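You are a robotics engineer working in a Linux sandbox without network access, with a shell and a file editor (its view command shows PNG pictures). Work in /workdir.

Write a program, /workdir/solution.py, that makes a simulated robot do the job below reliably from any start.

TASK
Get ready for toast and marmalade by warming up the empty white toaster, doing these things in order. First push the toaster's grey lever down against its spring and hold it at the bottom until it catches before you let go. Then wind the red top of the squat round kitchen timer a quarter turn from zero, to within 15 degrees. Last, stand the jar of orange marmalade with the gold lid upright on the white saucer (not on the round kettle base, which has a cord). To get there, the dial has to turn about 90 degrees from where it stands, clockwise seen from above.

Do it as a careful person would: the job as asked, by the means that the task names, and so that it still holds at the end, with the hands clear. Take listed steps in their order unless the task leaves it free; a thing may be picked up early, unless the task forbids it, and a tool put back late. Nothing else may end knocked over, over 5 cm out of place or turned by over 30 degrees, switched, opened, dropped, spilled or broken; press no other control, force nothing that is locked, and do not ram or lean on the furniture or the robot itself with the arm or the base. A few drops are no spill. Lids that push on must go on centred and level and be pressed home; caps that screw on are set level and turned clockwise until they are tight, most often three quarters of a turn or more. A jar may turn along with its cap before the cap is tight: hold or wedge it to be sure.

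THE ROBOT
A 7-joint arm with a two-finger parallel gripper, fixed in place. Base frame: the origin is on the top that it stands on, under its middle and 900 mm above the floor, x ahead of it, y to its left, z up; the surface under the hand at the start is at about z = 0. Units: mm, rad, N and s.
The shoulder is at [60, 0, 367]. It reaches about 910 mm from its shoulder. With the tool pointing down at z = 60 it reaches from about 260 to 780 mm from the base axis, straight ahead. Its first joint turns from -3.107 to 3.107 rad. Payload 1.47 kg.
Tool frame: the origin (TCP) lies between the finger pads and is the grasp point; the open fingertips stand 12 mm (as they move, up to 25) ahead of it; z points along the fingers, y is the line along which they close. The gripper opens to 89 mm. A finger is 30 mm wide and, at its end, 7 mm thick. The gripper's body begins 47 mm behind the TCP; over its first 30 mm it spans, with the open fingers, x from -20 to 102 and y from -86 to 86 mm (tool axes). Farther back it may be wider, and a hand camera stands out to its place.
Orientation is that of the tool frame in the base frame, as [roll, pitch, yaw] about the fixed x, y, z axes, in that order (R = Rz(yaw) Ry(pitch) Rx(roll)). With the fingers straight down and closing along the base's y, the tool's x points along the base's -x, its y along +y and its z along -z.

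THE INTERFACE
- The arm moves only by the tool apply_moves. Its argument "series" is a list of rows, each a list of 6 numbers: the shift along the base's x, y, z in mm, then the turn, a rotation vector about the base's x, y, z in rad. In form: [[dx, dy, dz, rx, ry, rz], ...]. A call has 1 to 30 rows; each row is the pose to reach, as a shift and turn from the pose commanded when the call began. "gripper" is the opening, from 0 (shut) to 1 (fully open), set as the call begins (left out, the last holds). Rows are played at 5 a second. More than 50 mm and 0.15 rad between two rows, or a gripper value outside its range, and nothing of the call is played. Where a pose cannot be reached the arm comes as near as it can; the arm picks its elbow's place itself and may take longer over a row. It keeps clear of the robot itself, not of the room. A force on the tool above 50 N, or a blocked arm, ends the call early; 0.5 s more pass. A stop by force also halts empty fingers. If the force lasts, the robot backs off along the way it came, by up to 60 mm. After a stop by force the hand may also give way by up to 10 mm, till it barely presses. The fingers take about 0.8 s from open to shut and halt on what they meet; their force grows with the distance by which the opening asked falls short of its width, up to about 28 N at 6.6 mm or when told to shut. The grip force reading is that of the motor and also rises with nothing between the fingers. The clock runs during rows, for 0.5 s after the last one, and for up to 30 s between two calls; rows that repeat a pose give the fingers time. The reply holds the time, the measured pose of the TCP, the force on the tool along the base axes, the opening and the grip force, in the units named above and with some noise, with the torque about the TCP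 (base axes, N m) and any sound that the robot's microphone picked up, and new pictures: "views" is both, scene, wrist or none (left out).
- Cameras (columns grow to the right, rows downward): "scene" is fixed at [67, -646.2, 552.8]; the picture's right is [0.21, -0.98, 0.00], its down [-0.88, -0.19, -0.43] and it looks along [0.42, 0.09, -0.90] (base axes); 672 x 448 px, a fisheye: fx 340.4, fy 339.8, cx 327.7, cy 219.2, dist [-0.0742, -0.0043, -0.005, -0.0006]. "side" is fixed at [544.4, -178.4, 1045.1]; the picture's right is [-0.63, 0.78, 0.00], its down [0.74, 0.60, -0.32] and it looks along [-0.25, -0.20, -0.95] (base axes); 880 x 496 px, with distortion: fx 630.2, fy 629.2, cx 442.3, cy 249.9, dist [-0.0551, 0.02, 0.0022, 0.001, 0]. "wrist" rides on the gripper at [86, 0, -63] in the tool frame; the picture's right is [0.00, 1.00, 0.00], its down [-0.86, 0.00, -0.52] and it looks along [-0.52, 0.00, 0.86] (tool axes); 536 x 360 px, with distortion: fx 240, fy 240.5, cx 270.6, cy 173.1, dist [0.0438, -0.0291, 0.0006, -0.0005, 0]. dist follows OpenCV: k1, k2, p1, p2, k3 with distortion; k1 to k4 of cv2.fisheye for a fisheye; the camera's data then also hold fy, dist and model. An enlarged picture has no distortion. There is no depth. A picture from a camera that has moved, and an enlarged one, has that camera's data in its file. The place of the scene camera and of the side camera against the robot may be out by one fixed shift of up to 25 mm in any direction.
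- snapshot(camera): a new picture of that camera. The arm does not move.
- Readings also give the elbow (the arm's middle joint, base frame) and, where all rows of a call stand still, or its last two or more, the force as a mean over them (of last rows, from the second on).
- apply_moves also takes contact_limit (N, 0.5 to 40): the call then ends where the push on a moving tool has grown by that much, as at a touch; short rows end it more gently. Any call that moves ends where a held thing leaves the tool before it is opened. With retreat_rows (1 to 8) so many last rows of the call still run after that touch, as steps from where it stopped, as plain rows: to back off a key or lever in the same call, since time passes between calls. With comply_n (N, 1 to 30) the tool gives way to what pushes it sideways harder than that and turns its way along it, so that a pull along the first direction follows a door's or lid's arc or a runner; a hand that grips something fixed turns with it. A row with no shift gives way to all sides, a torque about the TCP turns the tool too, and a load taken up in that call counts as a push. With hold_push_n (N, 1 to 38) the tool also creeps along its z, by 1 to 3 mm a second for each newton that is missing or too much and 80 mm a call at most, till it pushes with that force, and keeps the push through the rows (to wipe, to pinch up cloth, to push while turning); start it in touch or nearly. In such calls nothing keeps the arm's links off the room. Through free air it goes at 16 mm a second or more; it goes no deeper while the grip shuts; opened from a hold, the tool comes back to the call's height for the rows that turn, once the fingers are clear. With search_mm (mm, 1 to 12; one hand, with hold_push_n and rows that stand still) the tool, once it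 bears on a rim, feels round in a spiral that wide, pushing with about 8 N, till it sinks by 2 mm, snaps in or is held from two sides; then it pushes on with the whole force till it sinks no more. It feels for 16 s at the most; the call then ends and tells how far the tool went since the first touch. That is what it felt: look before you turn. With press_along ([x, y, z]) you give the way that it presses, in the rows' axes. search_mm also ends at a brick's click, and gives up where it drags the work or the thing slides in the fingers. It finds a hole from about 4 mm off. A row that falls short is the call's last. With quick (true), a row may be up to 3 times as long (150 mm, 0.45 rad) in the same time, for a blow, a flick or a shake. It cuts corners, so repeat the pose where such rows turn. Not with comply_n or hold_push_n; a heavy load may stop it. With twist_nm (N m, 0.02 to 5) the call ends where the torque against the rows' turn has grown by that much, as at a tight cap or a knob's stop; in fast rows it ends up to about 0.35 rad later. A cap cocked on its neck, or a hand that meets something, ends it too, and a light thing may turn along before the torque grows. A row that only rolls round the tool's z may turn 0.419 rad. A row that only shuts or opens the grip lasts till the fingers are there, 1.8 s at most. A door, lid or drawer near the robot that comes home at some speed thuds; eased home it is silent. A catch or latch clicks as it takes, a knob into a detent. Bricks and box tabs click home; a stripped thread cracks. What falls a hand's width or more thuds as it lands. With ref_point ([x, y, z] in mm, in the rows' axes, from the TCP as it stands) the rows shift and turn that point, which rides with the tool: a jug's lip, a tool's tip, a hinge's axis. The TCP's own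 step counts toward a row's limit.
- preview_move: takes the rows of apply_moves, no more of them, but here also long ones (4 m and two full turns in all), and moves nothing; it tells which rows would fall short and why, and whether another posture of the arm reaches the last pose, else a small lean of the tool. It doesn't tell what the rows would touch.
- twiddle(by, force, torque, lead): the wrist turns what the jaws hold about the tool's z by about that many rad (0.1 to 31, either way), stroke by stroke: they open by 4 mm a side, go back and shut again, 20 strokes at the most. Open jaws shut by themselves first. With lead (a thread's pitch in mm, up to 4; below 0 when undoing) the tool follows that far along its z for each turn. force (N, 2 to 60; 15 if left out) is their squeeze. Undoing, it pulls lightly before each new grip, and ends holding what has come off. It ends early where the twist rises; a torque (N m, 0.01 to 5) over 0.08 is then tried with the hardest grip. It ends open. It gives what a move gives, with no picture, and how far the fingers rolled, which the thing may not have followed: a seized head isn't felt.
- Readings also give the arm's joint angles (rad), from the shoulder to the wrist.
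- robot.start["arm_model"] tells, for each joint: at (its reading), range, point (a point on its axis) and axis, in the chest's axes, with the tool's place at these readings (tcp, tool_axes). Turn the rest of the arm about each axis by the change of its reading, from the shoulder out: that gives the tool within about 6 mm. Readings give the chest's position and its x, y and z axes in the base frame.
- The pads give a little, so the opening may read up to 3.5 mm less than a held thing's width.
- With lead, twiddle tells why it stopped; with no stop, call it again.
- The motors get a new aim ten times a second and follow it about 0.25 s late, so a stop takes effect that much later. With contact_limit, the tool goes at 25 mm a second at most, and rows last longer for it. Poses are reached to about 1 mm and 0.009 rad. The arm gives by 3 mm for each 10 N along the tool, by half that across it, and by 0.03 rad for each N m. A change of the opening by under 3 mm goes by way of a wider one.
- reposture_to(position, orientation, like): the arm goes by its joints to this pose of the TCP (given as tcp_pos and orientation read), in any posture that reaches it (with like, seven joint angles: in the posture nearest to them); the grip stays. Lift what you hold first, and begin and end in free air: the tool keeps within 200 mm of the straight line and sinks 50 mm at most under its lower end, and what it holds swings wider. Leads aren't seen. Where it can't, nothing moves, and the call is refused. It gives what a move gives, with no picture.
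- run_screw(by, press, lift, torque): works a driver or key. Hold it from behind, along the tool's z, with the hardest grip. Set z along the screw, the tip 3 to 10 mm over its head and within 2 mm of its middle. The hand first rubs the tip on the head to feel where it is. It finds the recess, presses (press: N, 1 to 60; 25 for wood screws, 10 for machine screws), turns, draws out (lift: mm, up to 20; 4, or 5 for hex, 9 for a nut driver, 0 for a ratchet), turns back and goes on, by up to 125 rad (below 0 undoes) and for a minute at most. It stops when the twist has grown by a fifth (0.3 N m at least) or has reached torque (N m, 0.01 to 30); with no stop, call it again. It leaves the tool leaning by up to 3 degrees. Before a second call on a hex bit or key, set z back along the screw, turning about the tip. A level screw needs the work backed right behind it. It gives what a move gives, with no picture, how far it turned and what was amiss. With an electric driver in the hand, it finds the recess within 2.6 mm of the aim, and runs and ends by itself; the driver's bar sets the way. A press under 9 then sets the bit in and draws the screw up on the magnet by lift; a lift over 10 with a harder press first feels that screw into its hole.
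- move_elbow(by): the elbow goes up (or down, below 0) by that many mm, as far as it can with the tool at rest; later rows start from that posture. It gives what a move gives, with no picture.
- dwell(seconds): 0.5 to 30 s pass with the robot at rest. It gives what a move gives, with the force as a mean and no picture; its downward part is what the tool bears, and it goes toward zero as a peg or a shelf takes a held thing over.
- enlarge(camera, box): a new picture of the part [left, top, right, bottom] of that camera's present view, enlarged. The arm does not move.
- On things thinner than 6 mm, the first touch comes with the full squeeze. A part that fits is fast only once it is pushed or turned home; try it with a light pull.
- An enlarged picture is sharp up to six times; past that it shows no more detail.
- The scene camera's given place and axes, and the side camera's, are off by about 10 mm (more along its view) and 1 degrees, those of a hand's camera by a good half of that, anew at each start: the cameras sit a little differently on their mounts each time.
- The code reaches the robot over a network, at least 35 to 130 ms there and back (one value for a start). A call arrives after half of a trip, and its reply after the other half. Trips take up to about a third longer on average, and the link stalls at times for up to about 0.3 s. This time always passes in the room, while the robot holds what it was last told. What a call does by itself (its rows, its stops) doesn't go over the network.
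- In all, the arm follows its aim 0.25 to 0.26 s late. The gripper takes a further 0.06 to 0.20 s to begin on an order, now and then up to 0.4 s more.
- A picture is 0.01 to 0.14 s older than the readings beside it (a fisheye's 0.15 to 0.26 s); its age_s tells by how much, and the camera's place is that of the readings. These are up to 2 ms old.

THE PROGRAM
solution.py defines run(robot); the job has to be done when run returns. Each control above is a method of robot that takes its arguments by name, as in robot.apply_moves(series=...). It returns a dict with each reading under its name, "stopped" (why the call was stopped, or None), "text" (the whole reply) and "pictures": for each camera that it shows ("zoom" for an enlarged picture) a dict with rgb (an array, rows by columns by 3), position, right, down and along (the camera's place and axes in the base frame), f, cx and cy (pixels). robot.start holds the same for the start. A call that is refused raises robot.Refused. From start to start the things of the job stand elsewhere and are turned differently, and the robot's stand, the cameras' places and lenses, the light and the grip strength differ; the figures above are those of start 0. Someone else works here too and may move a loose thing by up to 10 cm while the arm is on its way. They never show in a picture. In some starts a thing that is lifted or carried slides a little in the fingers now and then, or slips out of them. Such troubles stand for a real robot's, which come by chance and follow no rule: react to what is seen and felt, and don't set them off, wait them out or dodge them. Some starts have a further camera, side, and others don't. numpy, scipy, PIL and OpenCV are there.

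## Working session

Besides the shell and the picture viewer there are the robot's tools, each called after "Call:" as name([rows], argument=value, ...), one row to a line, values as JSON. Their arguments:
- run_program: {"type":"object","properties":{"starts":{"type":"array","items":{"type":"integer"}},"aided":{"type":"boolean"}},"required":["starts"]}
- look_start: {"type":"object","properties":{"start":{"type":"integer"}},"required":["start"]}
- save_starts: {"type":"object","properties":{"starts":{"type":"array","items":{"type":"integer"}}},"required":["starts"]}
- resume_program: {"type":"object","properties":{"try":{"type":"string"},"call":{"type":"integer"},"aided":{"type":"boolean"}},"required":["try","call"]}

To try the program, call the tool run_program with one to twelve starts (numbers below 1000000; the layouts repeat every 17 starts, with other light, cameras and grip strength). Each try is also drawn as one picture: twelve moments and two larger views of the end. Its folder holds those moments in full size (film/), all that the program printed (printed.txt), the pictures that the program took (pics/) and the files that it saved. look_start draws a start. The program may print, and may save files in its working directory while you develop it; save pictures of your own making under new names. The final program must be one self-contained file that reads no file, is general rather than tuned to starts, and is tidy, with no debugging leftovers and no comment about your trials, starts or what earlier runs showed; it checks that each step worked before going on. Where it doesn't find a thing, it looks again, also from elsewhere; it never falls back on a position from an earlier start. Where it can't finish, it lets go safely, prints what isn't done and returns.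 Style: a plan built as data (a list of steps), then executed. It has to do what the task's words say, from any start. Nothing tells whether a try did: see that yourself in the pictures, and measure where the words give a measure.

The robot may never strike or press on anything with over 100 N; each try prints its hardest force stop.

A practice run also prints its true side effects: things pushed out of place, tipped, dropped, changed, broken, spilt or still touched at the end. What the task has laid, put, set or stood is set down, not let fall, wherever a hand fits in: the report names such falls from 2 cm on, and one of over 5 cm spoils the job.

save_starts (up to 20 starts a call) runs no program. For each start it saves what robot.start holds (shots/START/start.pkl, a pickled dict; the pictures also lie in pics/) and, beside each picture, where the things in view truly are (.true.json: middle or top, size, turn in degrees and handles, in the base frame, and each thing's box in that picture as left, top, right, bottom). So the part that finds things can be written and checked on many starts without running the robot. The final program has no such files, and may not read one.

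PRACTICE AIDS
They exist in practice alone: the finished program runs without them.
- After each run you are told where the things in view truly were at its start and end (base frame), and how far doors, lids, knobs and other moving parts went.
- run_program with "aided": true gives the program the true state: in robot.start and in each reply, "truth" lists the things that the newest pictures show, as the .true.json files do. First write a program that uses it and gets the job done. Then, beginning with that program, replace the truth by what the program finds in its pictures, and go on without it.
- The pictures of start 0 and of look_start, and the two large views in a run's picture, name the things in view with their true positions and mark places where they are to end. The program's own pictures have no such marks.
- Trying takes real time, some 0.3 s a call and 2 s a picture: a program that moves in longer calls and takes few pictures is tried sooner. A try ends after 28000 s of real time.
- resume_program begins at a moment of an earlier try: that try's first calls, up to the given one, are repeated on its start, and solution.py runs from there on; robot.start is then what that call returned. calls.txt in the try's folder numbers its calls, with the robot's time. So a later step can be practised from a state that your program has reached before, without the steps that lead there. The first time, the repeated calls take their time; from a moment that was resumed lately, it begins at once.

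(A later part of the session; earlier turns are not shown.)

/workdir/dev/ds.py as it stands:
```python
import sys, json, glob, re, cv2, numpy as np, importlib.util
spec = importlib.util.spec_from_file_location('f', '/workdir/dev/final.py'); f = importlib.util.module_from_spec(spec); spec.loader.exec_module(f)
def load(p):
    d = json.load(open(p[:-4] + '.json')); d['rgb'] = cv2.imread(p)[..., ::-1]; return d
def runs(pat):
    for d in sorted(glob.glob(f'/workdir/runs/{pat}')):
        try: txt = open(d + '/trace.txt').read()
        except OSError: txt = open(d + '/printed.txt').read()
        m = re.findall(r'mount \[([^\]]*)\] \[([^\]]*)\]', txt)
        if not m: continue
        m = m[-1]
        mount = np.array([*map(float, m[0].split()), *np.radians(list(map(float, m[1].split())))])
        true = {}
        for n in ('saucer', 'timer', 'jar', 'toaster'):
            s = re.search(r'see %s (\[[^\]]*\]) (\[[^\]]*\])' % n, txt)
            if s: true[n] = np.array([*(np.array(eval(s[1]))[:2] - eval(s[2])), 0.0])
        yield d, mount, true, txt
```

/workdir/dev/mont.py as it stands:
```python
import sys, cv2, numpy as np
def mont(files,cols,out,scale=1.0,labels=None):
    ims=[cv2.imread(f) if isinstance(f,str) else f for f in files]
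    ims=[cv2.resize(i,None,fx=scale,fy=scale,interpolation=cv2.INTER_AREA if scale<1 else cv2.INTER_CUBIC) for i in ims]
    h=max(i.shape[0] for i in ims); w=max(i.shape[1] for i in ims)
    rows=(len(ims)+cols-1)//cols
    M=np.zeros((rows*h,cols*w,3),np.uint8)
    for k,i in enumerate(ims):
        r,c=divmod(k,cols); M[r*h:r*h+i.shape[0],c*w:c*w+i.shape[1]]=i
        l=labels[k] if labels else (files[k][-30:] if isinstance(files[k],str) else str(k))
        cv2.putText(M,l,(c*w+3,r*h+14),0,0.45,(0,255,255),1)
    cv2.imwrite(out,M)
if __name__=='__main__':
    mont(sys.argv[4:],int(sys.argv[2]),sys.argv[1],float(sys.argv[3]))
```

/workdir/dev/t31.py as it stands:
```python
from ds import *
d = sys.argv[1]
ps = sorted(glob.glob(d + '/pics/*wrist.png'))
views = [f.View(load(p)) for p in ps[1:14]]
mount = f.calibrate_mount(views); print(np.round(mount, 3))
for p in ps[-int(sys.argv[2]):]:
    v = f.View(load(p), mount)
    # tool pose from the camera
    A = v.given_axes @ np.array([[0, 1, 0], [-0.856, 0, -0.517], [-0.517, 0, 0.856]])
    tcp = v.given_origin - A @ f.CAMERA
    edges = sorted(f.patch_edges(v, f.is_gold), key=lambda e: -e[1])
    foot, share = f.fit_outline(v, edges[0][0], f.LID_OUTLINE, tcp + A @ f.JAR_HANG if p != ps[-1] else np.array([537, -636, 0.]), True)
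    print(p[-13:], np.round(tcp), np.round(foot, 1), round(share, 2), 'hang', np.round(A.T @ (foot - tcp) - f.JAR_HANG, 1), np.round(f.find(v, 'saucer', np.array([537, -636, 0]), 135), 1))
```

View /workdir/dev/m.png

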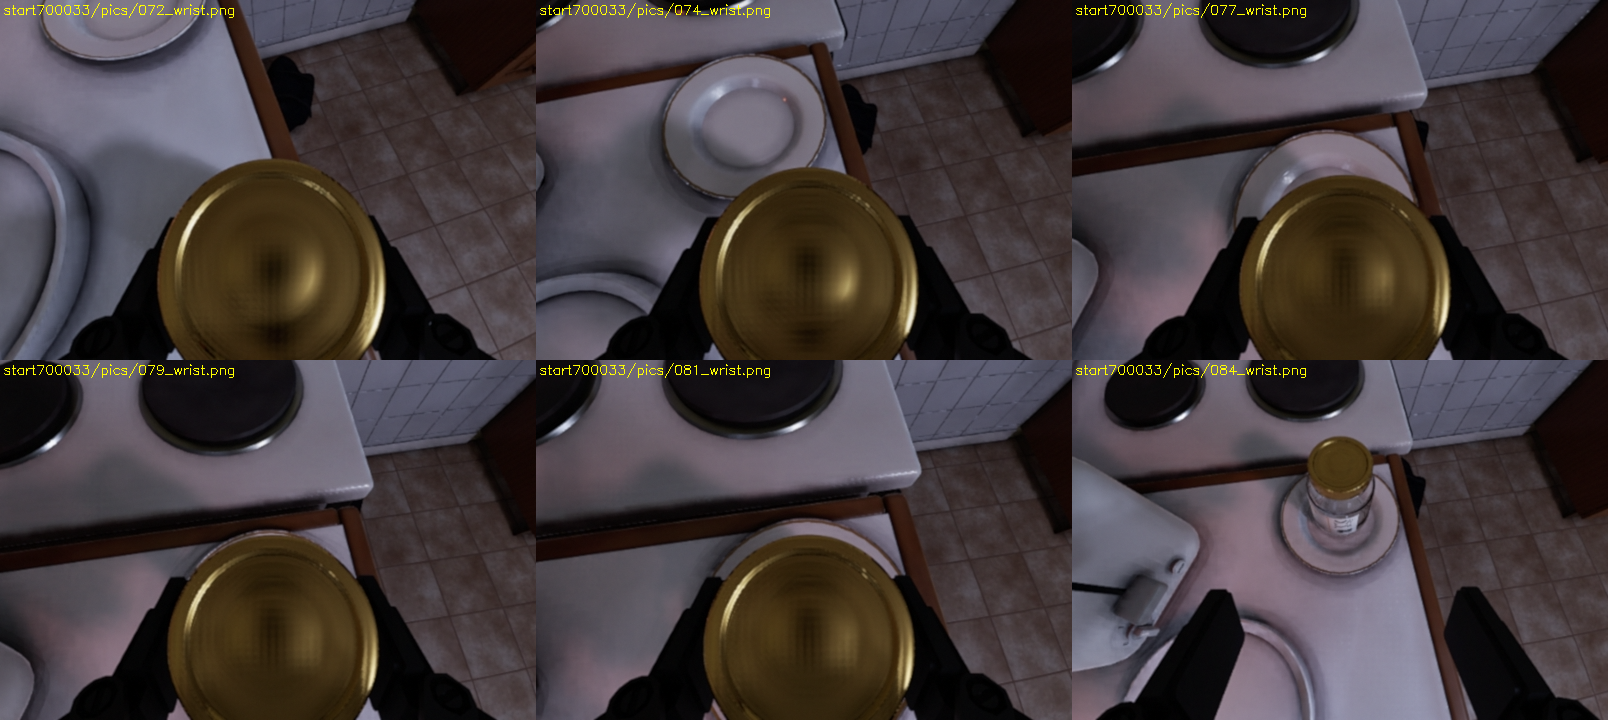

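Call:
run_program(starts=[700037,700038,700039,700040,700041,811003,822417,133779,945210,256088,367541,478902])

```text
start 700037: the program ran to its end; ended at 80 s after 71 calls; force stops 0; side effects: none; picture: runs/023_start700037/film.png
truly, at the start (base frame, mm): toaster lever middle [702.0, -428.0, 120.0], slid to -0.0 (shut 0.0, open 58.0); dial middle [214.0, -340.0, 48.0], turned to 0.0 degrees (shut 0.0, open 355.0); orange marmalade jar middle [348.0, -540.0, 52.0], turned 106.0 degrees; saucer middle [538.0, -636.0, 10.0], turned -45.0 degrees; lid middle [348.0, -540.0, 100.0], turned 106.0 degrees; kitchen timer middle [214.0, -340.0, 17.0], turned 76.0 degrees
truly, at the end (base frame, mm): toaster lever middle [702.0, -428.0, 62.0], slid to 57.7 (shut 0.0, open 58.0); dial middle [215.0, -340.0, 48.0], turned to 90.2 degrees (shut 0.0, open 355.0); orange marmalade jar middle [537.0, -637.0, 57.0], turned 114.0 degrees; saucer middle [538.0, -636.0, 10.0], turned -45.0 degrees; lid middle [537.0, -637.0, 105.0], turned 114.0 degrees; toaster cancel button middle [626.0, -481.0, 52.0], slid to -0.0 (shut 0.0, open 4.0); kettle base middle [504.0, -394.0, 12.0], turned -83.0 degrees; browning dial middle [607.0, -422.0, 52.0], turned to 0.0 degrees (shut 0.0, open 270.0); toaster middle [742.0, -417.0, 89.0], turned -75.0 degrees; kitchen timer middle [215.0, -340.0, 17.0], turned 75.0 degrees; kettle cord middle [688.0, -202.0, 96.0]; toaster cord middle [851.0, -326.0, 161.0]
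truly, parts that move: toaster lever slides from 0 (shut) to 58 (open) mm: -0 at the start, -0 to 57.9 on the way, 57.7 at the end; dial turns from 0 (shut) to 355 (open) degrees: 0 at the start, 0 to 92.3 on the way, 90.2 at the end; browning dial turns from 0 (shut) to 270 (open) degrees: 0 at the start, 0 to 0 on the way, 0 at the end; toaster cancel button slides from 0 (shut) to 4 (open) mm: -0 at the start, -0 to -0 on the way, -0 at the end
Done: find the toaster, the timer, the jar and the saucer.
Done: learn the timer's scale at zero.
Done: push the toaster's lever down until it catches.
Done: wind the timer a quarter turn.
Done: stand the jar on the saucer.

start 700038: the program ran to its end; ended at 87 s after 71 calls; force stops 0; side effects: none; picture: runs/023_start700038/film.png
truly, at the start (base frame, mm): toaster lever middle [737.0, -463.0, 120.0], slid to -0.0 (shut 0.0, open 58.0); dial middle [275.0, -433.0, 48.0], turned to 0.0 degrees (shut 0.0, open 355.0); orange marmalade jar middle [388.0, -581.0, 52.0], turned 35.0 degrees; saucer middle [573.0, -672.0, 10.0], turned -45.0 degrees; lid middle [389.0, -580.0, 100.0], turned 35.0 degrees; kitchen timer middle [275.0, -433.0, 17.0], turned -62.0 degrees; drink bottle cap middle [419.0, -97.0, 195.0], turned -93.0 degrees
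truly, at the end (base frame, mm): toaster lever middle [737.0, -463.0, 62.0], slid to 57.7 (shut 0.0, open 58.0); dial middle [276.0, -434.0, 48.0], turned to 87.6 degrees (shut 0.0, open 355.0); orange marmalade jar middle [573.0, -671.0, 57.0], turned 43.0 degrees; saucer middle [573.0, -672.0, 10.0], turned -45.0 degrees; lid middle [573.0, -671.0, 105.0], turned 43.0 degrees; toaster cancel button middle [661.0, -517.0, 52.0], slid to -0.0 (shut 0.0, open 4.0); kettle base middle [540.0, -429.0, 12.0], turned -83.0 degrees; browning dial middle [643.0, -458.0, 52.0], turned to 0.0 degrees (shut 0.0, open 270.0); kitchen timer middle [276.0, -434.0, 17.0], turned -66.0 degrees; toaster middle [778.0, -452.0, 89.0], turned -75.0 degrees; kettle cord middle [724.0, -237.0, 96.0]; toaster cord middle [886.0, -361.0, 161.0]
truly, parts that move: toaster lever slides from 0 (shut) to 58 (open) mm: -0 at the start, -0 to 58 on the way, 57.7 at the end; dial turns from 0 (shut) to 355 (open) degrees: 0 at the start, 0 to 89.9 on the way, 87.6 at the end; browning dial turns from 0 (shut) to 270 (open) degrees: 0 at the start, 0 to 0 on the way, 0 at the end; toaster cancel button slides from 0 (shut) to 4 (open) mm: -0 at the start, -0 to -0 on the way, -0 at the end
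Done: find the toaster, the timer, the jar and the saucer.
Done: learn the timer's scale at zero.
Done: push the toaster's lever down until it catches.
Done: wind the timer a quarter turn.
Done: stand the jar on the saucer.

start 700039: the program ran to its end; ended at 83 s after 71 calls; force stops 0; side effects: none; picture: runs/023_start700039/film.png
truly, at the start (base frame, mm): toaster lever middle [701.0, -428.0, 120.0], slid to -0.0 (shut 0.0, open 58.0); dial middle [243.0, -390.0, 48.0], turned to 0.0 degrees (shut 0.0, open 355.0); orange marmalade jar middle [331.0, -505.0, 52.0], turned 68.0 degrees; saucer middle [537.0, -636.0, 10.0], turned -45.0 degrees; kitchen timer middle [243.0, -390.0, 17.0], turned -1.0 degrees
truly, at the end (base frame, mm): toaster lever middle [701.0, -428.0, 62.0], slid to 57.7 (shut 0.0, open 58.0); dial middle [245.0, -391.0, 48.0], turned to 90.8 degrees (shut 0.0, open 355.0); orange marmalade jar middle [536.0, -638.0, 57.0], turned 78.0 degrees; saucer middle [537.0, -636.0, 10.0], turned -45.0 degrees; lid middle [536.0, -638.0, 105.0], turned 78.0 degrees; toaster cancel button middle [626.0, -482.0, 52.0], slid to -0.0 (shut 0.0, open 4.0); kettle base middle [504.0, -394.0, 12.0], turned -83.0 degrees; browning dial middle [607.0, -422.0, 52.0], turned to 0.0 degrees (shut 0.0, open 270.0); kitchen timer middle [245.0, -391.0, 17.0], turned -2.0 degrees; toaster middle [742.0, -417.0, 89.0], turned -75.0 degrees; kettle cord middle [688.0, -202.0, 96.0]; toaster cord middle [850.0, -326.0, 161.0]
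truly, parts that move: toaster lever slides from 0 (shut) to 58 (open) mm: -0 at the start, -0 to 57.9 on the way, 57.7 at the end; dial turns from 0 (shut) to 355 (open) degrees: 0 at the start, 0 to 93.1 on the way, 90.8 at the end; browning dial turns from 0 (shut) to 270 (open) degrees: 0 at the start, 0 to 0 on the way, 0 at the end; toaster cancel button slides from 0 (shut) to 4 (open) mm: -0 at the start, -0 to -0 on the way, -0 at the end
Done: find the toaster, the timer, the jar and the saucer.
Done: learn the timer's scale at zero.
Done: push the toaster's lever down until it catches.
Done: wind the timer a quarter turn.
Done: stand the jar on the saucer.

start 700040: the program ran to its end; ended at 83 s after 72 calls; force stops 0; side effects: none; picture: runs/023_start700040/film.png
truly, at the start (base frame, mm): toaster lever middle [702.0, -428.0, 120.0], slid to -0.0 (shut 0.0, open 58.0); dial middle [238.0, -378.0, 48.0], turned to 0.0 degrees (shut 0.0, open 355.0); orange marmalade jar middle [346.0, -526.0, 52.0], turned 54.0 degrees; saucer middle [538.0, -636.0, 10.0], turned -45.0 degrees; kitchen timer middle [238.0, -378.0, 17.0], turned -180.0 degrees; lid middle [346.0, -525.0, 100.0], turned 54.0 degrees; drink bottle cap middle [384.0, -61.0, 195.0], turned -93.0 degrees; drink bottle middle [384.0, -61.0, 102.0], turned -93.0 degrees
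truly, at the end (base frame, mm): toaster lever middle [702.0, -428.0, 62.0], slid to 57.7 (shut 0.0, open 58.0); dial middle [238.0, -378.0, 48.0], turned to 90.2 degrees (shut 0.0, open 355.0); orange marmalade jar middle [537.0, -636.0, 57.0], turned 55.0 degrees; saucer middle [538.0, -636.0, 10.0], turned -45.0 degrees; lid middle [537.0, -636.0, 105.0], turned 55.0 degrees; toaster cancel button middle [626.0, -481.0, 52.0], slid to -0.0 (shut 0.0, open 4.0); kettle base middle [504.0, -394.0, 12.0], turned -83.0 degrees; browning dial middle [607.0, -422.0, 52.0], turned to 0.0 degrees (shut 0.0, open 270.0); kitchen timer middle [238.0, -378.0, 17.0], turned 179.0 degrees; toaster middle [742.0, -417.0, 89.0], turned -75.0 degrees; kettle cord middle [688.0, -202.0, 96.0]; toaster cord middle [851.0, -326.0, 161.0]
truly, parts that move: toaster lever slides from 0 (shut) to 58 (open) mm: -0 at the start, -0 to 58 on the way, 57.7 at the end; dial turns from 0 (shut) to 355 (open) degrees: 0 at the start, 0 to 92.5 on the way, 90.2 at the end; browning dial turns from 0 (shut) to 270 (open) degrees: 0 at the start, 0 to 0 on the way, 0 at the end; toaster cancel button slides from 0 (shut) to 4 (open) mm: -0 at the start, -0 to -0 on the way, -0 at the end
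Done: find the toaster, the timer, the jar and the saucer.
Done: learn the timer's scale at zero.
Done: push the toaster's lever down until it catches.
Done: wind the timer a quarter turn.
Done: stand the jar on the saucer.

start 700041: the program ran to its end; ended at 81 s after 71 calls; force stops 0; side effects: none; picture: runs/023_start700041/film.png
truly, at the start (base frame, mm): toaster lever middle [702.0, -428.0, 120.0], slid to -0.0 (shut 0.0, open 58.0); dial middle [192.0, -327.0, 48.0], turned to 0.0 degrees (shut 0.0, open 355.0); orange marmalade jar middle [383.0, -563.0, 52.0], turned -129.0 degrees; saucer middle [538.0, -636.0, 10.0], turned -45.0 degrees; lid middle [384.0, -563.0, 100.0], turned -129.0 degrees; drink bottle cap middle [384.0, -61.0, 195.0], turned -93.0 degrees; kettle base middle [504.0, -394.0, 12.0], turned -83.0 degrees; kitchen timer middle [192.0, -327.0, 17.0], turned -29.0 degrees; browning dial middle [607.0, -422.0, 52.0], turned to 0.0 degrees (shut 0.0, open 270.0); drink bottle middle [384.0, -61.0, 102.0], turned -93.0 degrees; thyme jar lid middle [542.0, -69.0, 130.0], turned -53.0 degrees; toaster cancel button middle [626.0, -481.0, 52.0], slid to -0.0 (shut 0.0, open 4.0); oregano jar lid middle [523.0, -84.0, 78.0], turned -53.0 degrees; cloves jar lid middle [507.0, -23.0, 130.0], turned -53.0 degrees; kettle plug middle [766.0, -163.0, 358.0], turned -45.0 degrees
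truly, at the end (base frame, mm): toaster lever middle [702.0, -428.0, 62.0], slid to 57.7 (shut 0.0, open 58.0); dial middle [192.0, -328.0, 48.0], turned to 88.1 degrees (shut 0.0, open 355.0); orange marmalade jar middle [537.0, -636.0, 57.0], turned -123.0 degrees; saucer middle [538.0, -636.0, 10.0], turned -45.0 degrees; lid middle [537.0, -636.0, 105.0], turned -123.0 degrees; toaster cancel button middle [626.0, -481.0, 52.0], slid to -0.0 (shut 0.0, open 4.0); kettle base middle [504.0, -394.0, 12.0], turned -83.0 degrees; browning dial middle [607.0, -422.0, 52.0], turned to 0.0 degrees (shut 0.0, open 270.0); toaster middle [742.0, -417.0, 89.0], turned -75.0 degrees; kitchen timer middle [192.0, -328.0, 17.0], turned -32.0 degrees; kettle cord middle [688.0, -202.0, 96.0]; toaster cord middle [851.0, -326.0, 161.0]
truly, parts that move: toaster lever slides from 0 (shut) to 58 (open) mm: -0 at the start, -0 to 57.9 on the way, 57.7 at the end; dial turns from 0 (shut) to 355 (open) degrees: 0 at the start, 0 to 90 on the way, 88.1 at the end; browning dial turns from 0 (shut) to 270 (open) degrees: 0 at the start, 0 to 0 on the way, 0 at the end; toaster cancel button slides from 0 (shut) to 4 (open) mm: -0 at the start, -0 to -0 on the way, -0 at the end
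Done: find the toaster, the timer, the jar and the saucer.
Done: learn the timer's scale at zero.
Done: push the toaster's lever down until it catches.
Done: wind the timer a quarter turn.
Done: stand the jar on the saucer.

start 811003: the program ran to its end; ended at 87 s after 73 calls; force stops 0; side effects: none; picture: runs/023_start811003/film.png
truly, at the start (base frame, mm): toaster lever middle [737.0, -463.0, 120.0], slid to -0.0 (shut 0.0, open 58.0); dial middle [270.0, -317.0, 48.0], turned to 0.0 degrees (shut 0.0, open 355.0); orange marmalade jar middle [317.0, -500.0, 52.0], turned 52.0 degrees; saucer middle [573.0, -672.0, 10.0], turned -45.0 degrees; lid middle [318.0, -500.0, 100.0], turned 52.0 degrees; kitchen timer middle [270.0, -317.0, 17.0], turned -64.0 degrees
truly, at the end (base frame, mm): toaster lever middle [737.0, -463.0, 62.0], slid to 57.7 (shut 0.0, open 58.0); dial middle [270.0, -319.0, 48.0], turned to 88.4 degrees (shut 0.0, open 355.0); orange marmalade jar middle [573.0, -670.0, 57.0], turned 57.0 degrees; saucer middle [573.0, -672.0, 10.0], turned -45.0 degrees; lid middle [573.0, -670.0, 105.0], turned 57.0 degrees; toaster cancel button middle [661.0, -517.0, 52.0], slid to -0.0 (shut 0.0, open 4.0); kettle base middle [540.0, -429.0, 12.0], turned -83.0 degrees; browning dial middle [643.0, -458.0, 52.0], turned to 0.0 degrees (shut 0.0, open 270.0); toaster middle [778.0, -452.0, 89.0], turned -75.0 degrees; kitchen timer middle [270.0, -319.0, 17.0], turned -67.0 degrees; kettle cord middle [724.0, -237.0, 96.0]; toaster cord middle [886.0, -361.0, 161.0]
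truly, parts that move: toaster lever slides from 0 (shut) to 58 (open) mm: -0 at the start, -0 to 58 on the way, 57.7 at the end; dial turns from 0 (shut) to 355 (open) degrees: 0 at the start, 0 to 90.5 on the way, 88.4 at the end; browning dial turns from 0 (shut) to 270 (open) degrees: 0 at the start, 0 to 0 on the way, 0 at the end; toaster cancel button slides from 0 (shut) to 4 (open) mm: -0 at the start, -0 to -0 on the way, -0 at the end
Done: find the toaster, the timer, the jar and the saucer.
Done: learn the timer's scale at zero.
Done: push the toaster's lever down until it catches.
Done: wind the timer a quarter turn.
Done: stand the jar on the saucer.

start 822417: the program ran to its end; ended at 82 s after 71 calls; force stops 0; side effects: none; picture: runs/023_start822417/film.png
truly, at the start (base frame, mm): toaster lever middle [702.0, -428.0, 120.0], slid to -0.0 (shut 0.0, open 58.0); dial middle [253.0, -374.0, 48.0], turned to 0.0 degrees (shut 0.0, open 355.0); orange marmalade jar middle [403.0, -558.0, 52.0], turned -45.0 degrees; saucer middle [538.0, -636.0, 10.0], turned -45.0 degrees; kitchen timer middle [253.0, -374.0, 17.0], turned -59.0 degrees
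truly, at the end (base frame, mm): toaster lever middle [702.0, -428.0, 62.0], slid to 57.7 (shut 0.0, open 58.0); dial middle [250.0, -374.0, 48.0], turned to 88.3 degrees (shut 0.0, open 355.0); orange marmalade jar middle [536.0, -635.0, 57.0], turned -40.0 degrees; saucer middle [538.0, -636.0, 10.0], turned -45.0 degrees; lid middle [536.0, -635.0, 105.0], turned -40.0 degrees; toaster cancel button middle [626.0, -481.0, 52.0], slid to -0.0 (shut 0.0, open 4.0); kettle base middle [504.0, -394.0, 12.0], turned -83.0 degrees; browning dial middle [607.0, -422.0, 52.0], turned to 0.0 degrees (shut 0.0, open 270.0); kitchen timer middle [250.0, -374.0, 17.0], turned -62.0 degrees; toaster middle [742.0, -417.0, 89.0], turned -75.0 degrees; kettle cord middle [688.0, -202.0, 96.0]; toaster cord middle [851.0, -326.0, 161.0]
truly, parts that move: toaster lever slides from 0 (shut) to 58 (open) mm: -0 at the start, -0 to 58 on the way, 57.7 at the end; dial turns from 0 (shut) to 355 (open) degrees: 0 at the start, 0 to 91.3 on the way, 88.3 at the end; browning dial turns from 0 (shut) to 270 (open) degrees: 0 at the start, 0 to 0 on the way, 0 at the end; toaster cancel button slides from 0 (shut) to 4 (open) mm: -0 at the start, -0 to -0 on the way, -0 at the end
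Done: find the toaster, the timer, the jar and the saucer.
Done: learn the timer's scale at zero.
Done: push the toaster's lever down until it catches.
Done: wind the timer a quarter turn.
Done: stand the jar on the saucer.

start 133779: the program ran to its end; ended at 82 s after 71 calls; force stops 0; side effects: none; picture: runs/023_start133779/film.png
truly, at the start (base frame, mm): toaster lever middle [666.0, -393.0, 120.0], slid to -0.0 (shut 0.0, open 58.0); dial middle [226.0, -251.0, 48.0], turned to 0.0 degrees (shut 0.0, open 355.0); orange marmalade jar middle [368.0, -523.0, 52.0], turned -45.0 degrees; saucer middle [543.0, -616.0, 10.0], turned -41.0 degrees; drink bottle cap middle [349.0, -26.0, 195.0], turned -93.0 degrees; thyme jar lid middle [507.0, -34.0, 130.0], turned -53.0 degrees; cloves jar lid middle [472.0, 13.0, 130.0], turned -53.0 degrees; drink bottle middle [349.0, -26.0, 102.0], turned -93.0 degrees; kettle plug middle [730.0, -128.0, 358.0], turned -45.0 degrees; oregano jar lid middle [487.0, -48.0, 78.0], turned -53.0 degrees; chilli jar lid middle [437.0, 59.0, 130.0], turned -53.0 degrees; cumin jar lid middle [452.0, -2.0, 78.0], turned -53.0 degrees; thyme jar middle [534.0, -13.0, 106.0], turned -53.0 degrees; cloves jar middle [499.0, 34.0, 106.0], turned -53.0 degrees; paprika jar lid middle [418.0, 44.0, 78.0], turned -53.0 degrees; toaster plug middle [774.0, -172.0, 358.0], turned -45.0 degrees
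truly, at the end (base frame, mm): toaster lever middle [666.0, -393.0, 62.0], slid to 57.7 (shut 0.0, open 58.0); dial middle [227.0, -252.0, 48.0], turned to 89.9 degrees (shut 0.0, open 355.0); orange marmalade jar middle [544.0, -615.0, 57.0], turned -37.0 degrees; saucer middle [543.0, -616.0, 10.0], turned -41.0 degrees; lid middle [543.0, -615.0, 105.0], turned -37.0 degrees; toaster cancel button middle [591.0, -446.0, 52.0], slid to -0.0 (shut 0.0, open 4.0); browning dial middle [572.0, -387.0, 52.0], turned to 0.0 degrees (shut 0.0, open 270.0); kettle base middle [469.0, -358.0, 12.0], turned -83.0 degrees; toaster middle [707.0, -382.0, 89.0], turned -75.0 degrees; kitchen timer middle [227.0, -252.0, 17.0], turned -71.0 degrees; kettle cord middle [653.0, -166.0, 96.0]; toaster cord middle [815.0, -291.0, 161.0]
truly, parts that move: toaster lever slides from 0 (shut) to 58 (open) mm: -0 at the start, -0 to 58 on the way, 57.7 at the end; dial turns from 0 (shut) to 355 (open) degrees: 0 at the start, 0 to 91.9 on the way, 89.9 at the end; browning dial turns from 0 (shut) to 270 (open) degrees: 0 at the start, 0 to 0 on the way, 0 at the end; toaster cancel button slides from 0 (shut) to 4 (open) mm: -0 at the start, -0 to -0 on the way, -0 at the end; grill door turns from 0 (shut) to 88 (open) degrees: -0 at the start, -0 to -0 on the way, -0 at the end
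Done: find the toaster, the timer, the jar and the saucer.
Done: learn the timer's scale at zero.
Done: push the toaster's lever down until it catches.
Done: wind the timer a quarter turn.
Done: stand the jar on the saucer.

start 945210: the program ran to its end; ended at 84 s after 71 calls; force stops 0; side effects: none; picture: runs/023_start945210/film.png
truly, at the start (base frame, mm): toaster lever middle [702.0, -428.0, 120.0], slid to -0.0 (shut 0.0, open 58.0); dial middle [315.0, -514.0, 48.0], turned to 0.0 degrees (shut 0.0, open 355.0); orange marmalade jar middle [229.0, -380.0, 52.0], turned 176.0 degrees; saucer middle [538.0, -636.0, 10.0], turned -45.0 degrees; lid middle [229.0, -380.0, 100.0], turned 176.0 degrees; kitchen timer middle [314.0, -514.0, 18.0], turned -147.0 degrees; kettle base middle [504.0, -394.0, 12.0], turned -83.0 degrees; drink bottle cap middle [384.0, -61.0, 195.0], turned -93.0 degrees; browning dial middle [607.0, -422.0, 52.0], turned to 0.0 degrees (shut 0.0, open 270.0)
truly, at the end (base frame, mm): toaster lever middle [702.0, -428.0, 62.0], slid to 57.7 (shut 0.0, open 58.0); dial middle [318.0, -516.0, 48.0], turned to 88.1 degrees (shut 0.0, open 355.0); orange marmalade jar middle [538.0, -637.0, 57.0], turned -147.0 degrees; saucer middle [538.0, -636.0, 10.0], turned -45.0 degrees; lid middle [538.0, -637.0, 105.0], turned -147.0 degrees; kitchen timer middle [318.0, -516.0, 18.0], turned -149.0 degrees; toaster cancel button middle [626.0, -481.0, 52.0], slid to -0.0 (shut 0.0, open 4.0); kettle base middle [504.0, -394.0, 12.0], turned -83.0 degrees; browning dial middle [607.0, -422.0, 52.0], turned to 0.0 degrees (shut 0.0, open 270.0); toaster middle [742.0, -417.0, 89.0], turned -75.0 degrees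; kettle cord middle [688.0, -202.0, 96.0]; toaster cord middle [851.0, -326.0, 161.0]
truly, parts that move: toaster lever slides from 0 (shut) to 58 (open) mm: -0 at the start, -0 to 57.9 on the way, 57.7 at the end; dial turns from 0 (shut) to 355 (open) degrees: 0 at the start, 0 to 90.1 on the way, 88.1 at the end; browning dial turns from 0 (shut) to 270 (open) degrees: 0 at the start, 0 to 0 on the way, 0 at the end; toaster cancel button slides from 0 (shut) to 4 (open) mm: -0 at the start, -0 to -0 on the way, -0 at the end
Done: find the toaster, the timer, the jar and the saucer.
Done: learn the timer's scale at zero.
Done: push the toaster's lever down until it catches.
Done: wind the timer a quarter turn.
Done: stand the jar on the saucer.

start 256088: the program ran to its end; ended at 80 s after 71 calls; force stops 0; side effects: none; picture: runs/023_start256088/film.png
truly, at the start (base frame, mm): toaster lever middle [666.0, -393.0, 120.0], slid to -0.0 (shut 0.0, open 58.0); dial middle [279.0, -235.0, 48.0], turned to 0.0 degrees (shut 0.0, open 355.0); orange marmalade jar middle [283.0, -456.0, 52.0], turned -156.0 degrees; saucer middle [561.0, -588.0, 10.0], turned 45.0 degrees; lid middle [283.0, -455.0, 100.0], turned -156.0 degrees; kitchen timer middle [279.0, -235.0, 17.0], turned 43.0 degrees; drink bottle cap middle [349.0, -26.0, 195.0], turned -93.0 degrees; kettle base middle [469.0, -359.0, 12.0], turned -83.0 degrees; drink bottle middle [349.0, -26.0, 102.0], turned -93.0 degrees
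truly, at the end (base frame, mm): toaster lever middle [666.0, -393.0, 62.0], slid to 57.7 (shut 0.0, open 58.0); dial middle [280.0, -236.0, 48.0], turned to 90.6 degrees (shut 0.0, open 355.0); orange marmalade jar middle [562.0, -588.0, 57.0], turned -141.0 degrees; saucer middle [561.0, -588.0, 10.0], turned 45.0 degrees; lid middle [562.0, -588.0, 105.0], turned -141.0 degrees; toaster cancel button middle [591.0, -446.0, 52.0], slid to -0.0 (shut 0.0, open 4.0); browning dial middle [572.0, -387.0, 52.0], turned to 0.0 degrees (shut 0.0, open 270.0); kettle base middle [469.0, -359.0, 12.0], turned -83.0 degrees; toaster middle [707.0, -382.0, 89.0], turned -75.0 degrees; kitchen timer middle [280.0, -236.0, 17.0], turned 42.0 degrees; kettle cord middle [653.0, -167.0, 96.0]; toaster cord middle [815.0, -291.0, 161.0]; oregano jar lid middle [487.0, -48.0, 78.0], turned -53.0 degrees; thyme jar lid middle [507.0, -34.0, 130.0], turned -53.0 degrees
truly, parts that move: toaster lever slides from 0 (shut) to 58 (open) mm: -0 at the start, -0 to 58 on the way, 57.7 at the end; dial turns from 0 (shut) to 355 (open) degrees: 0 at the start, 0 to 92.6 on the way, 90.6 at the end; browning dial turns from 0 (shut) to 270 (open) degrees: 0 at the start, 0 to 0 on the way, 0 at the end; toaster cancel button slides from 0 (shut) to 4 (open) mm: -0 at the start, -0 to -0 on the way, -0 at the end
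Done: find the toaster, the timer, the jar and the saucer.
Done: learn the timer's scale at zero.
Done: push the toaster's lever down until it catches.
Done: wind the timer a quarter turn.
Done: stand the jar on the saucer.

start 367541: the program ran to its end; ended at 83 s after 71 calls; force stops 0; side effects: none; picture: runs/023_start367541/film.png
truly, at the start (base frame, mm): toaster lever middle [737.0, -463.0, 120.0], slid to -0.0 (shut 0.0, open 58.0); dial middle [270.0, -317.0, 48.0], turned to 0.0 degrees (shut 0.0, open 355.0); orange marmalade jar middle [317.0, -500.0, 52.0], turned 52.0 degrees; saucer middle [573.0, -672.0, 10.0], turned -45.0 degrees; drink bottle cap middle [419.0, -97.0, 195.0], turned -93.0 degrees; thyme jar lid middle [577.0, -104.0, 130.0], turned -53.0 degrees; cloves jar lid middle [542.0, -58.0, 130.0], turned -53.0 degrees; drink bottle middle [419.0, -97.0, 102.0], turned -93.0 degrees; oregano jar lid middle [558.0, -119.0, 78.0], turned -53.0 degrees; chilli jar lid middle [507.0, -12.0, 130.0], turned -53.0 degrees; kettle plug middle [801.0, -199.0, 358.0], turned -45.0 degrees; cumin jar lid middle [523.0, -73.0, 78.0], turned -53.0 degrees; thyme jar middle [605.0, -83.0, 106.0], turned -53.0 degrees; paprika jar lid middle [488.0, -26.0, 78.0], turned -53.0 degrees; cloves jar middle [570.0, -37.0, 106.0], turned -53.0 degrees; lid middle [318.0, -500.0, 100.0], turned 52.0 degrees
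truly, at the end (base frame, mm): toaster lever middle [737.0, -463.0, 62.0], slid to 57.7 (shut 0.0, open 58.0); dial middle [271.0, -319.0, 48.0], turned to 88.3 degrees (shut 0.0, open 355.0); orange marmalade jar middle [572.0, -671.0, 57.0], turned 62.0 degrees; saucer middle [573.0, -672.0, 10.0], turned -45.0 degrees; lid middle [572.0, -671.0, 105.0], turned 62.0 degrees; toaster cancel button middle [661.0, -517.0, 52.0], slid to -0.0 (shut 0.0, open 4.0); kettle base middle [540.0, -429.0, 12.0], turned -83.0 degrees; browning dial middle [643.0, -458.0, 52.0], turned to 0.0 degrees (shut 0.0, open 270.0); toaster middle [778.0, -452.0, 89.0], turned -75.0 degrees; kitchen timer middle [271.0, -319.0, 17.0], turned -67.0 degrees; kettle cord middle [724.0, -237.0, 96.0]; toaster cord middle [886.0, -361.0, 161.0]
truly, parts that move: toaster lever slides from 0 (shut) to 58 (open) mm: -0 at the start, -0 to 58 on the way, 57.7 at the end; dial turns from 0 (shut) to 355 (open) degrees: 0 at the start, 0 to 91 on the way, 88.3 at the end; browning dial turns from 0 (shut) to 270 (open) degrees: 0 at the start, 0 to 0 on the way, 0 at the end; toaster cancel button slides from 0 (shut) to 4 (open) mm: -0 at the start, -0 to -0 on the way, -0 at the end
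Done: find the toaster, the timer, the jar and the saucer.
Done: learn the timer's scale at zero.
Done: push the toaster's lever down until it catches.
Done: wind the timer a quarter turn.
Done: stand the jar on the saucer.

start 478902: the program ran to its end; ended at 96 s after 89 calls; force stops 0; side effects: none; picture: runs/023_start478902/film.png
truly, at the start (base frame, mm): toaster lever middle [737.0, -463.0, 120.0], slid to -0.0 (shut 0.0, open 58.0); dial middle [274.0, -433.0, 48.0], turned to 0.0 degrees (shut 0.0, open 355.0); orange marmalade jar middle [388.0, -581.0, 52.0], turned 35.0 degrees; saucer middle [573.0, -672.0, 10.0], turned -45.0 degrees
truly, at the end (base frame, mm): toaster lever middle [737.0, -464.0, 62.0], slid to 57.7 (shut 0.0, open 58.0); dial middle [273.0, -433.0, 48.0], turned to 89.7 degrees (shut 0.0, open 355.0); orange marmalade jar middle [572.0, -672.0, 57.0], turned 66.0 degrees; saucer middle [572.0, -672.0, 10.0], turned -44.0 degrees; lid middle [572.0, -672.0, 105.0], turned 66.0 degrees; kettle base middle [540.0, -429.0, 12.0], turned -83.0 degrees; toaster cancel button middle [661.0, -517.0, 52.0], slid to -0.0 (shut 0.0, open 4.0); browning dial middle [642.0, -458.0, 52.0], turned to 0.0 degrees (shut 0.0, open 270.0); kitchen timer middle [273.0, -433.0, 17.0], turned -63.0 degrees; toaster middle [778.0, -453.0, 89.0], turned -75.0 degrees; kettle cord middle [723.0, -237.0, 96.0]; toaster cord middle [886.0, -362.0, 161.0]
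truly, parts that move: toaster lever slides from 0 (shut) to 58 (open) mm: -0 at the start, -0 to 58 on the way, 57.7 at the end; dial turns from 0 (shut) to 355 (open) degrees: 0 at the start, 0 to 93.3 on the way, 89.7 at the end; browning dial turns from 0 (shut) to 270 (open) degrees: 0 at the start, 0 to 0 on the way, 0 at the end; toaster cancel button slides from 0 (shut) to 4 (open) mm: -0 at the start, -0 to -0 on the way, -0 at the end
Done: find the toaster, the timer, the jar and the saucer.
Done: learn the timer's scale at zero.
Done: push the toaster's lever down until it catches.
Done: wind the timer a quarter turn.
The jar has slid in the fingers; taking a new grip.
Trying to stand the jar on the saucer: stopped in row 3: the held thing left the tool; the commanded pose is now the measured one
While letting go: stopped in row 1: the held thing left the tool; the commanded pose is now the measured one
Done: stand the jar on the saucer.
```

```bash
cd /workdir; tail -36 runs/023_start478902/calls.txt | cut -c1-200; cat runs/023_start478902/printed.txt; cd dev; sed -i 's/537, -636/572, -672/g' t31.py; python3 t31.py ../runs/023_start478902 16; ls ../runs/023_start478902/pics/*wrist.png | tail -16 | xargs python3 mont.py m.png 4 0.8
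```

```text
54 67.5 s reposture_to
55 67.5 s snapshot
56 68.5 s apply_moves
57 68.6 s snapshot
58 70.0 s apply_moves
59 72.0 s apply_moves
60 72.0 s snapshot
61 73.8 s apply_moves
62 73.9 s snapshot
63 75.0 s apply_moves
64 75.0 s snapshot
65 76.8 s apply_moves
66 78.5 s apply_moves
67 78.5 s snapshot
68 79.6 s apply_moves
69 79.6 s snapshot
70 82.0 s apply_moves
71 82.8 s apply_moves
72 83.9 s apply_moves
73 84.9 s reposture_to
74 84.9 s snapshot
75 85.0 s snapshot
76 86.2 s apply_moves
77 86.2 s snapshot
78 87.6 s apply_moves
79 89.3 s apply_moves
80 89.3 s snapshot
81 90.4 s apply_moves
82 90.4 s snapshot
83 91.4 s apply_moves
84 91.5 s snapshot
85 93.9 s apply_moves
86 94.0 s snapshot
87 96.2 s apply_moves
88 96.2 s snapshot
89 96.3 s enlarge
Done: find the toaster, the timer, the jar and the saucer.
Done: learn the timer's scale at zero.
Done: push the toaster's lever down until it catches.
Done: wind the timer a quarter turn.
The jar has slid in the fingers; taking a new grip.
Trying to stand the jar on the saucer: stopped in row 3: the held thing left the tool; the commanded pose is now the measured one
While letting go: stopped in row 1: the held thing left the tool; the commanded pose is now the measured one
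Done: stand the jar on the saucer.
[-2.321e+00 -2.795e+00 -5.901e+00 -1.000e-03 -1.800e-02 -8.000e-03]
061_wrist.png [ 273. -433.  170.] [ 385.9 -581.2   -1.3] 0.54 hang [ -67.2 -142.7  121.3] []
065_wrist.png [ 364. -555.  195.] [ 388.  -580.6   -4.2] 1.0 hang [-80.1  -8.2 101.8] [[ 570.7 -670.8    0. ]]
067_wrist.png [ 372. -553.  148.] [ 388.3 -580.1   -3.1] 1.0 hang [-45.8  -0.9  68.7] [[ 570.6 -669.9    0. ]]
070_wrist.png [ 385. -575.   71.] [ 388.6 -580.1   -1.7] 0.79 hang [-0.7 -0.4 -0.6] [[ 569.3 -670.3    0. ]]
073_wrist.png [ 451. -608.  107.] [ 454.5 -614.2   -4.2] 1.0 hang [-29.7   0.3  25.7] [[ 569.2 -670.2    0. ]]
075_wrist.png [ 452. -608.  108.] [ 455.9 -614.9   -2.9] 1.0 hang [-28.8  -0.1  25.6] [[ 571.1 -671.     0. ]]
078_wrist.png [ 452. -610.   71.] [ 454.8 -614.3   -1.5] 0.79 hang [-2.  0. -1.] [[ 570.5 -671.     0. ]]
081_wrist.png [ 451. -609.  108.] [ 454.5 -614.1   34.3] 0.83 hang [-1.7 -0.1  0.1] [[ 570.3 -671.2    0. ]]
087_wrist.png [ 521. -631.  195.] [ 560.6 -673.     0.9] 0.92 hang [-61.1  -7.8 116.9] [[ 572. -672.    0.]]
088_wrist.png [ 520. -631.  195.] [ 560.4 -672.8    1.1] 0.92 hang [-61.   -7.8 116.6] [[ 571.8 -671.8    0. ]]
090_wrist.png [ 541. -646.  147.] [ 559.8 -672.8    1.6] 1.0 hang [-39.1   1.5  67.3] [[ 571.4 -671.9    0. ]]
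093_wrist.png [ 556. -668.   70.] [ 559.5 -672.6    3.5] 0.75 hang [ 2.7  0.2 -4.6] []
096_wrist.png [ 557. -669.  101.] [ 560.3 -673.6   34. ] 0.75 hang [ 3.  -0.7 -4.5] []
098_wrist.png [ 568. -667.  102.] [ 571.6 -672.1   34.8] 0.79 hang [ 3.6 -0.  -3.8] []
100_wrist.png [ 568. -668.   71.] [ 571.9 -672.7    3.1] 0.79 hang [ 2.6  0.1 -3.8] []
103_wrist.png [ 481. -552.  196.] [ 569.8 -670.7    4.8] 0.96 hang [ -0.7   2.7 184.7] [[ 571.3 -671.8    0. ]]
```

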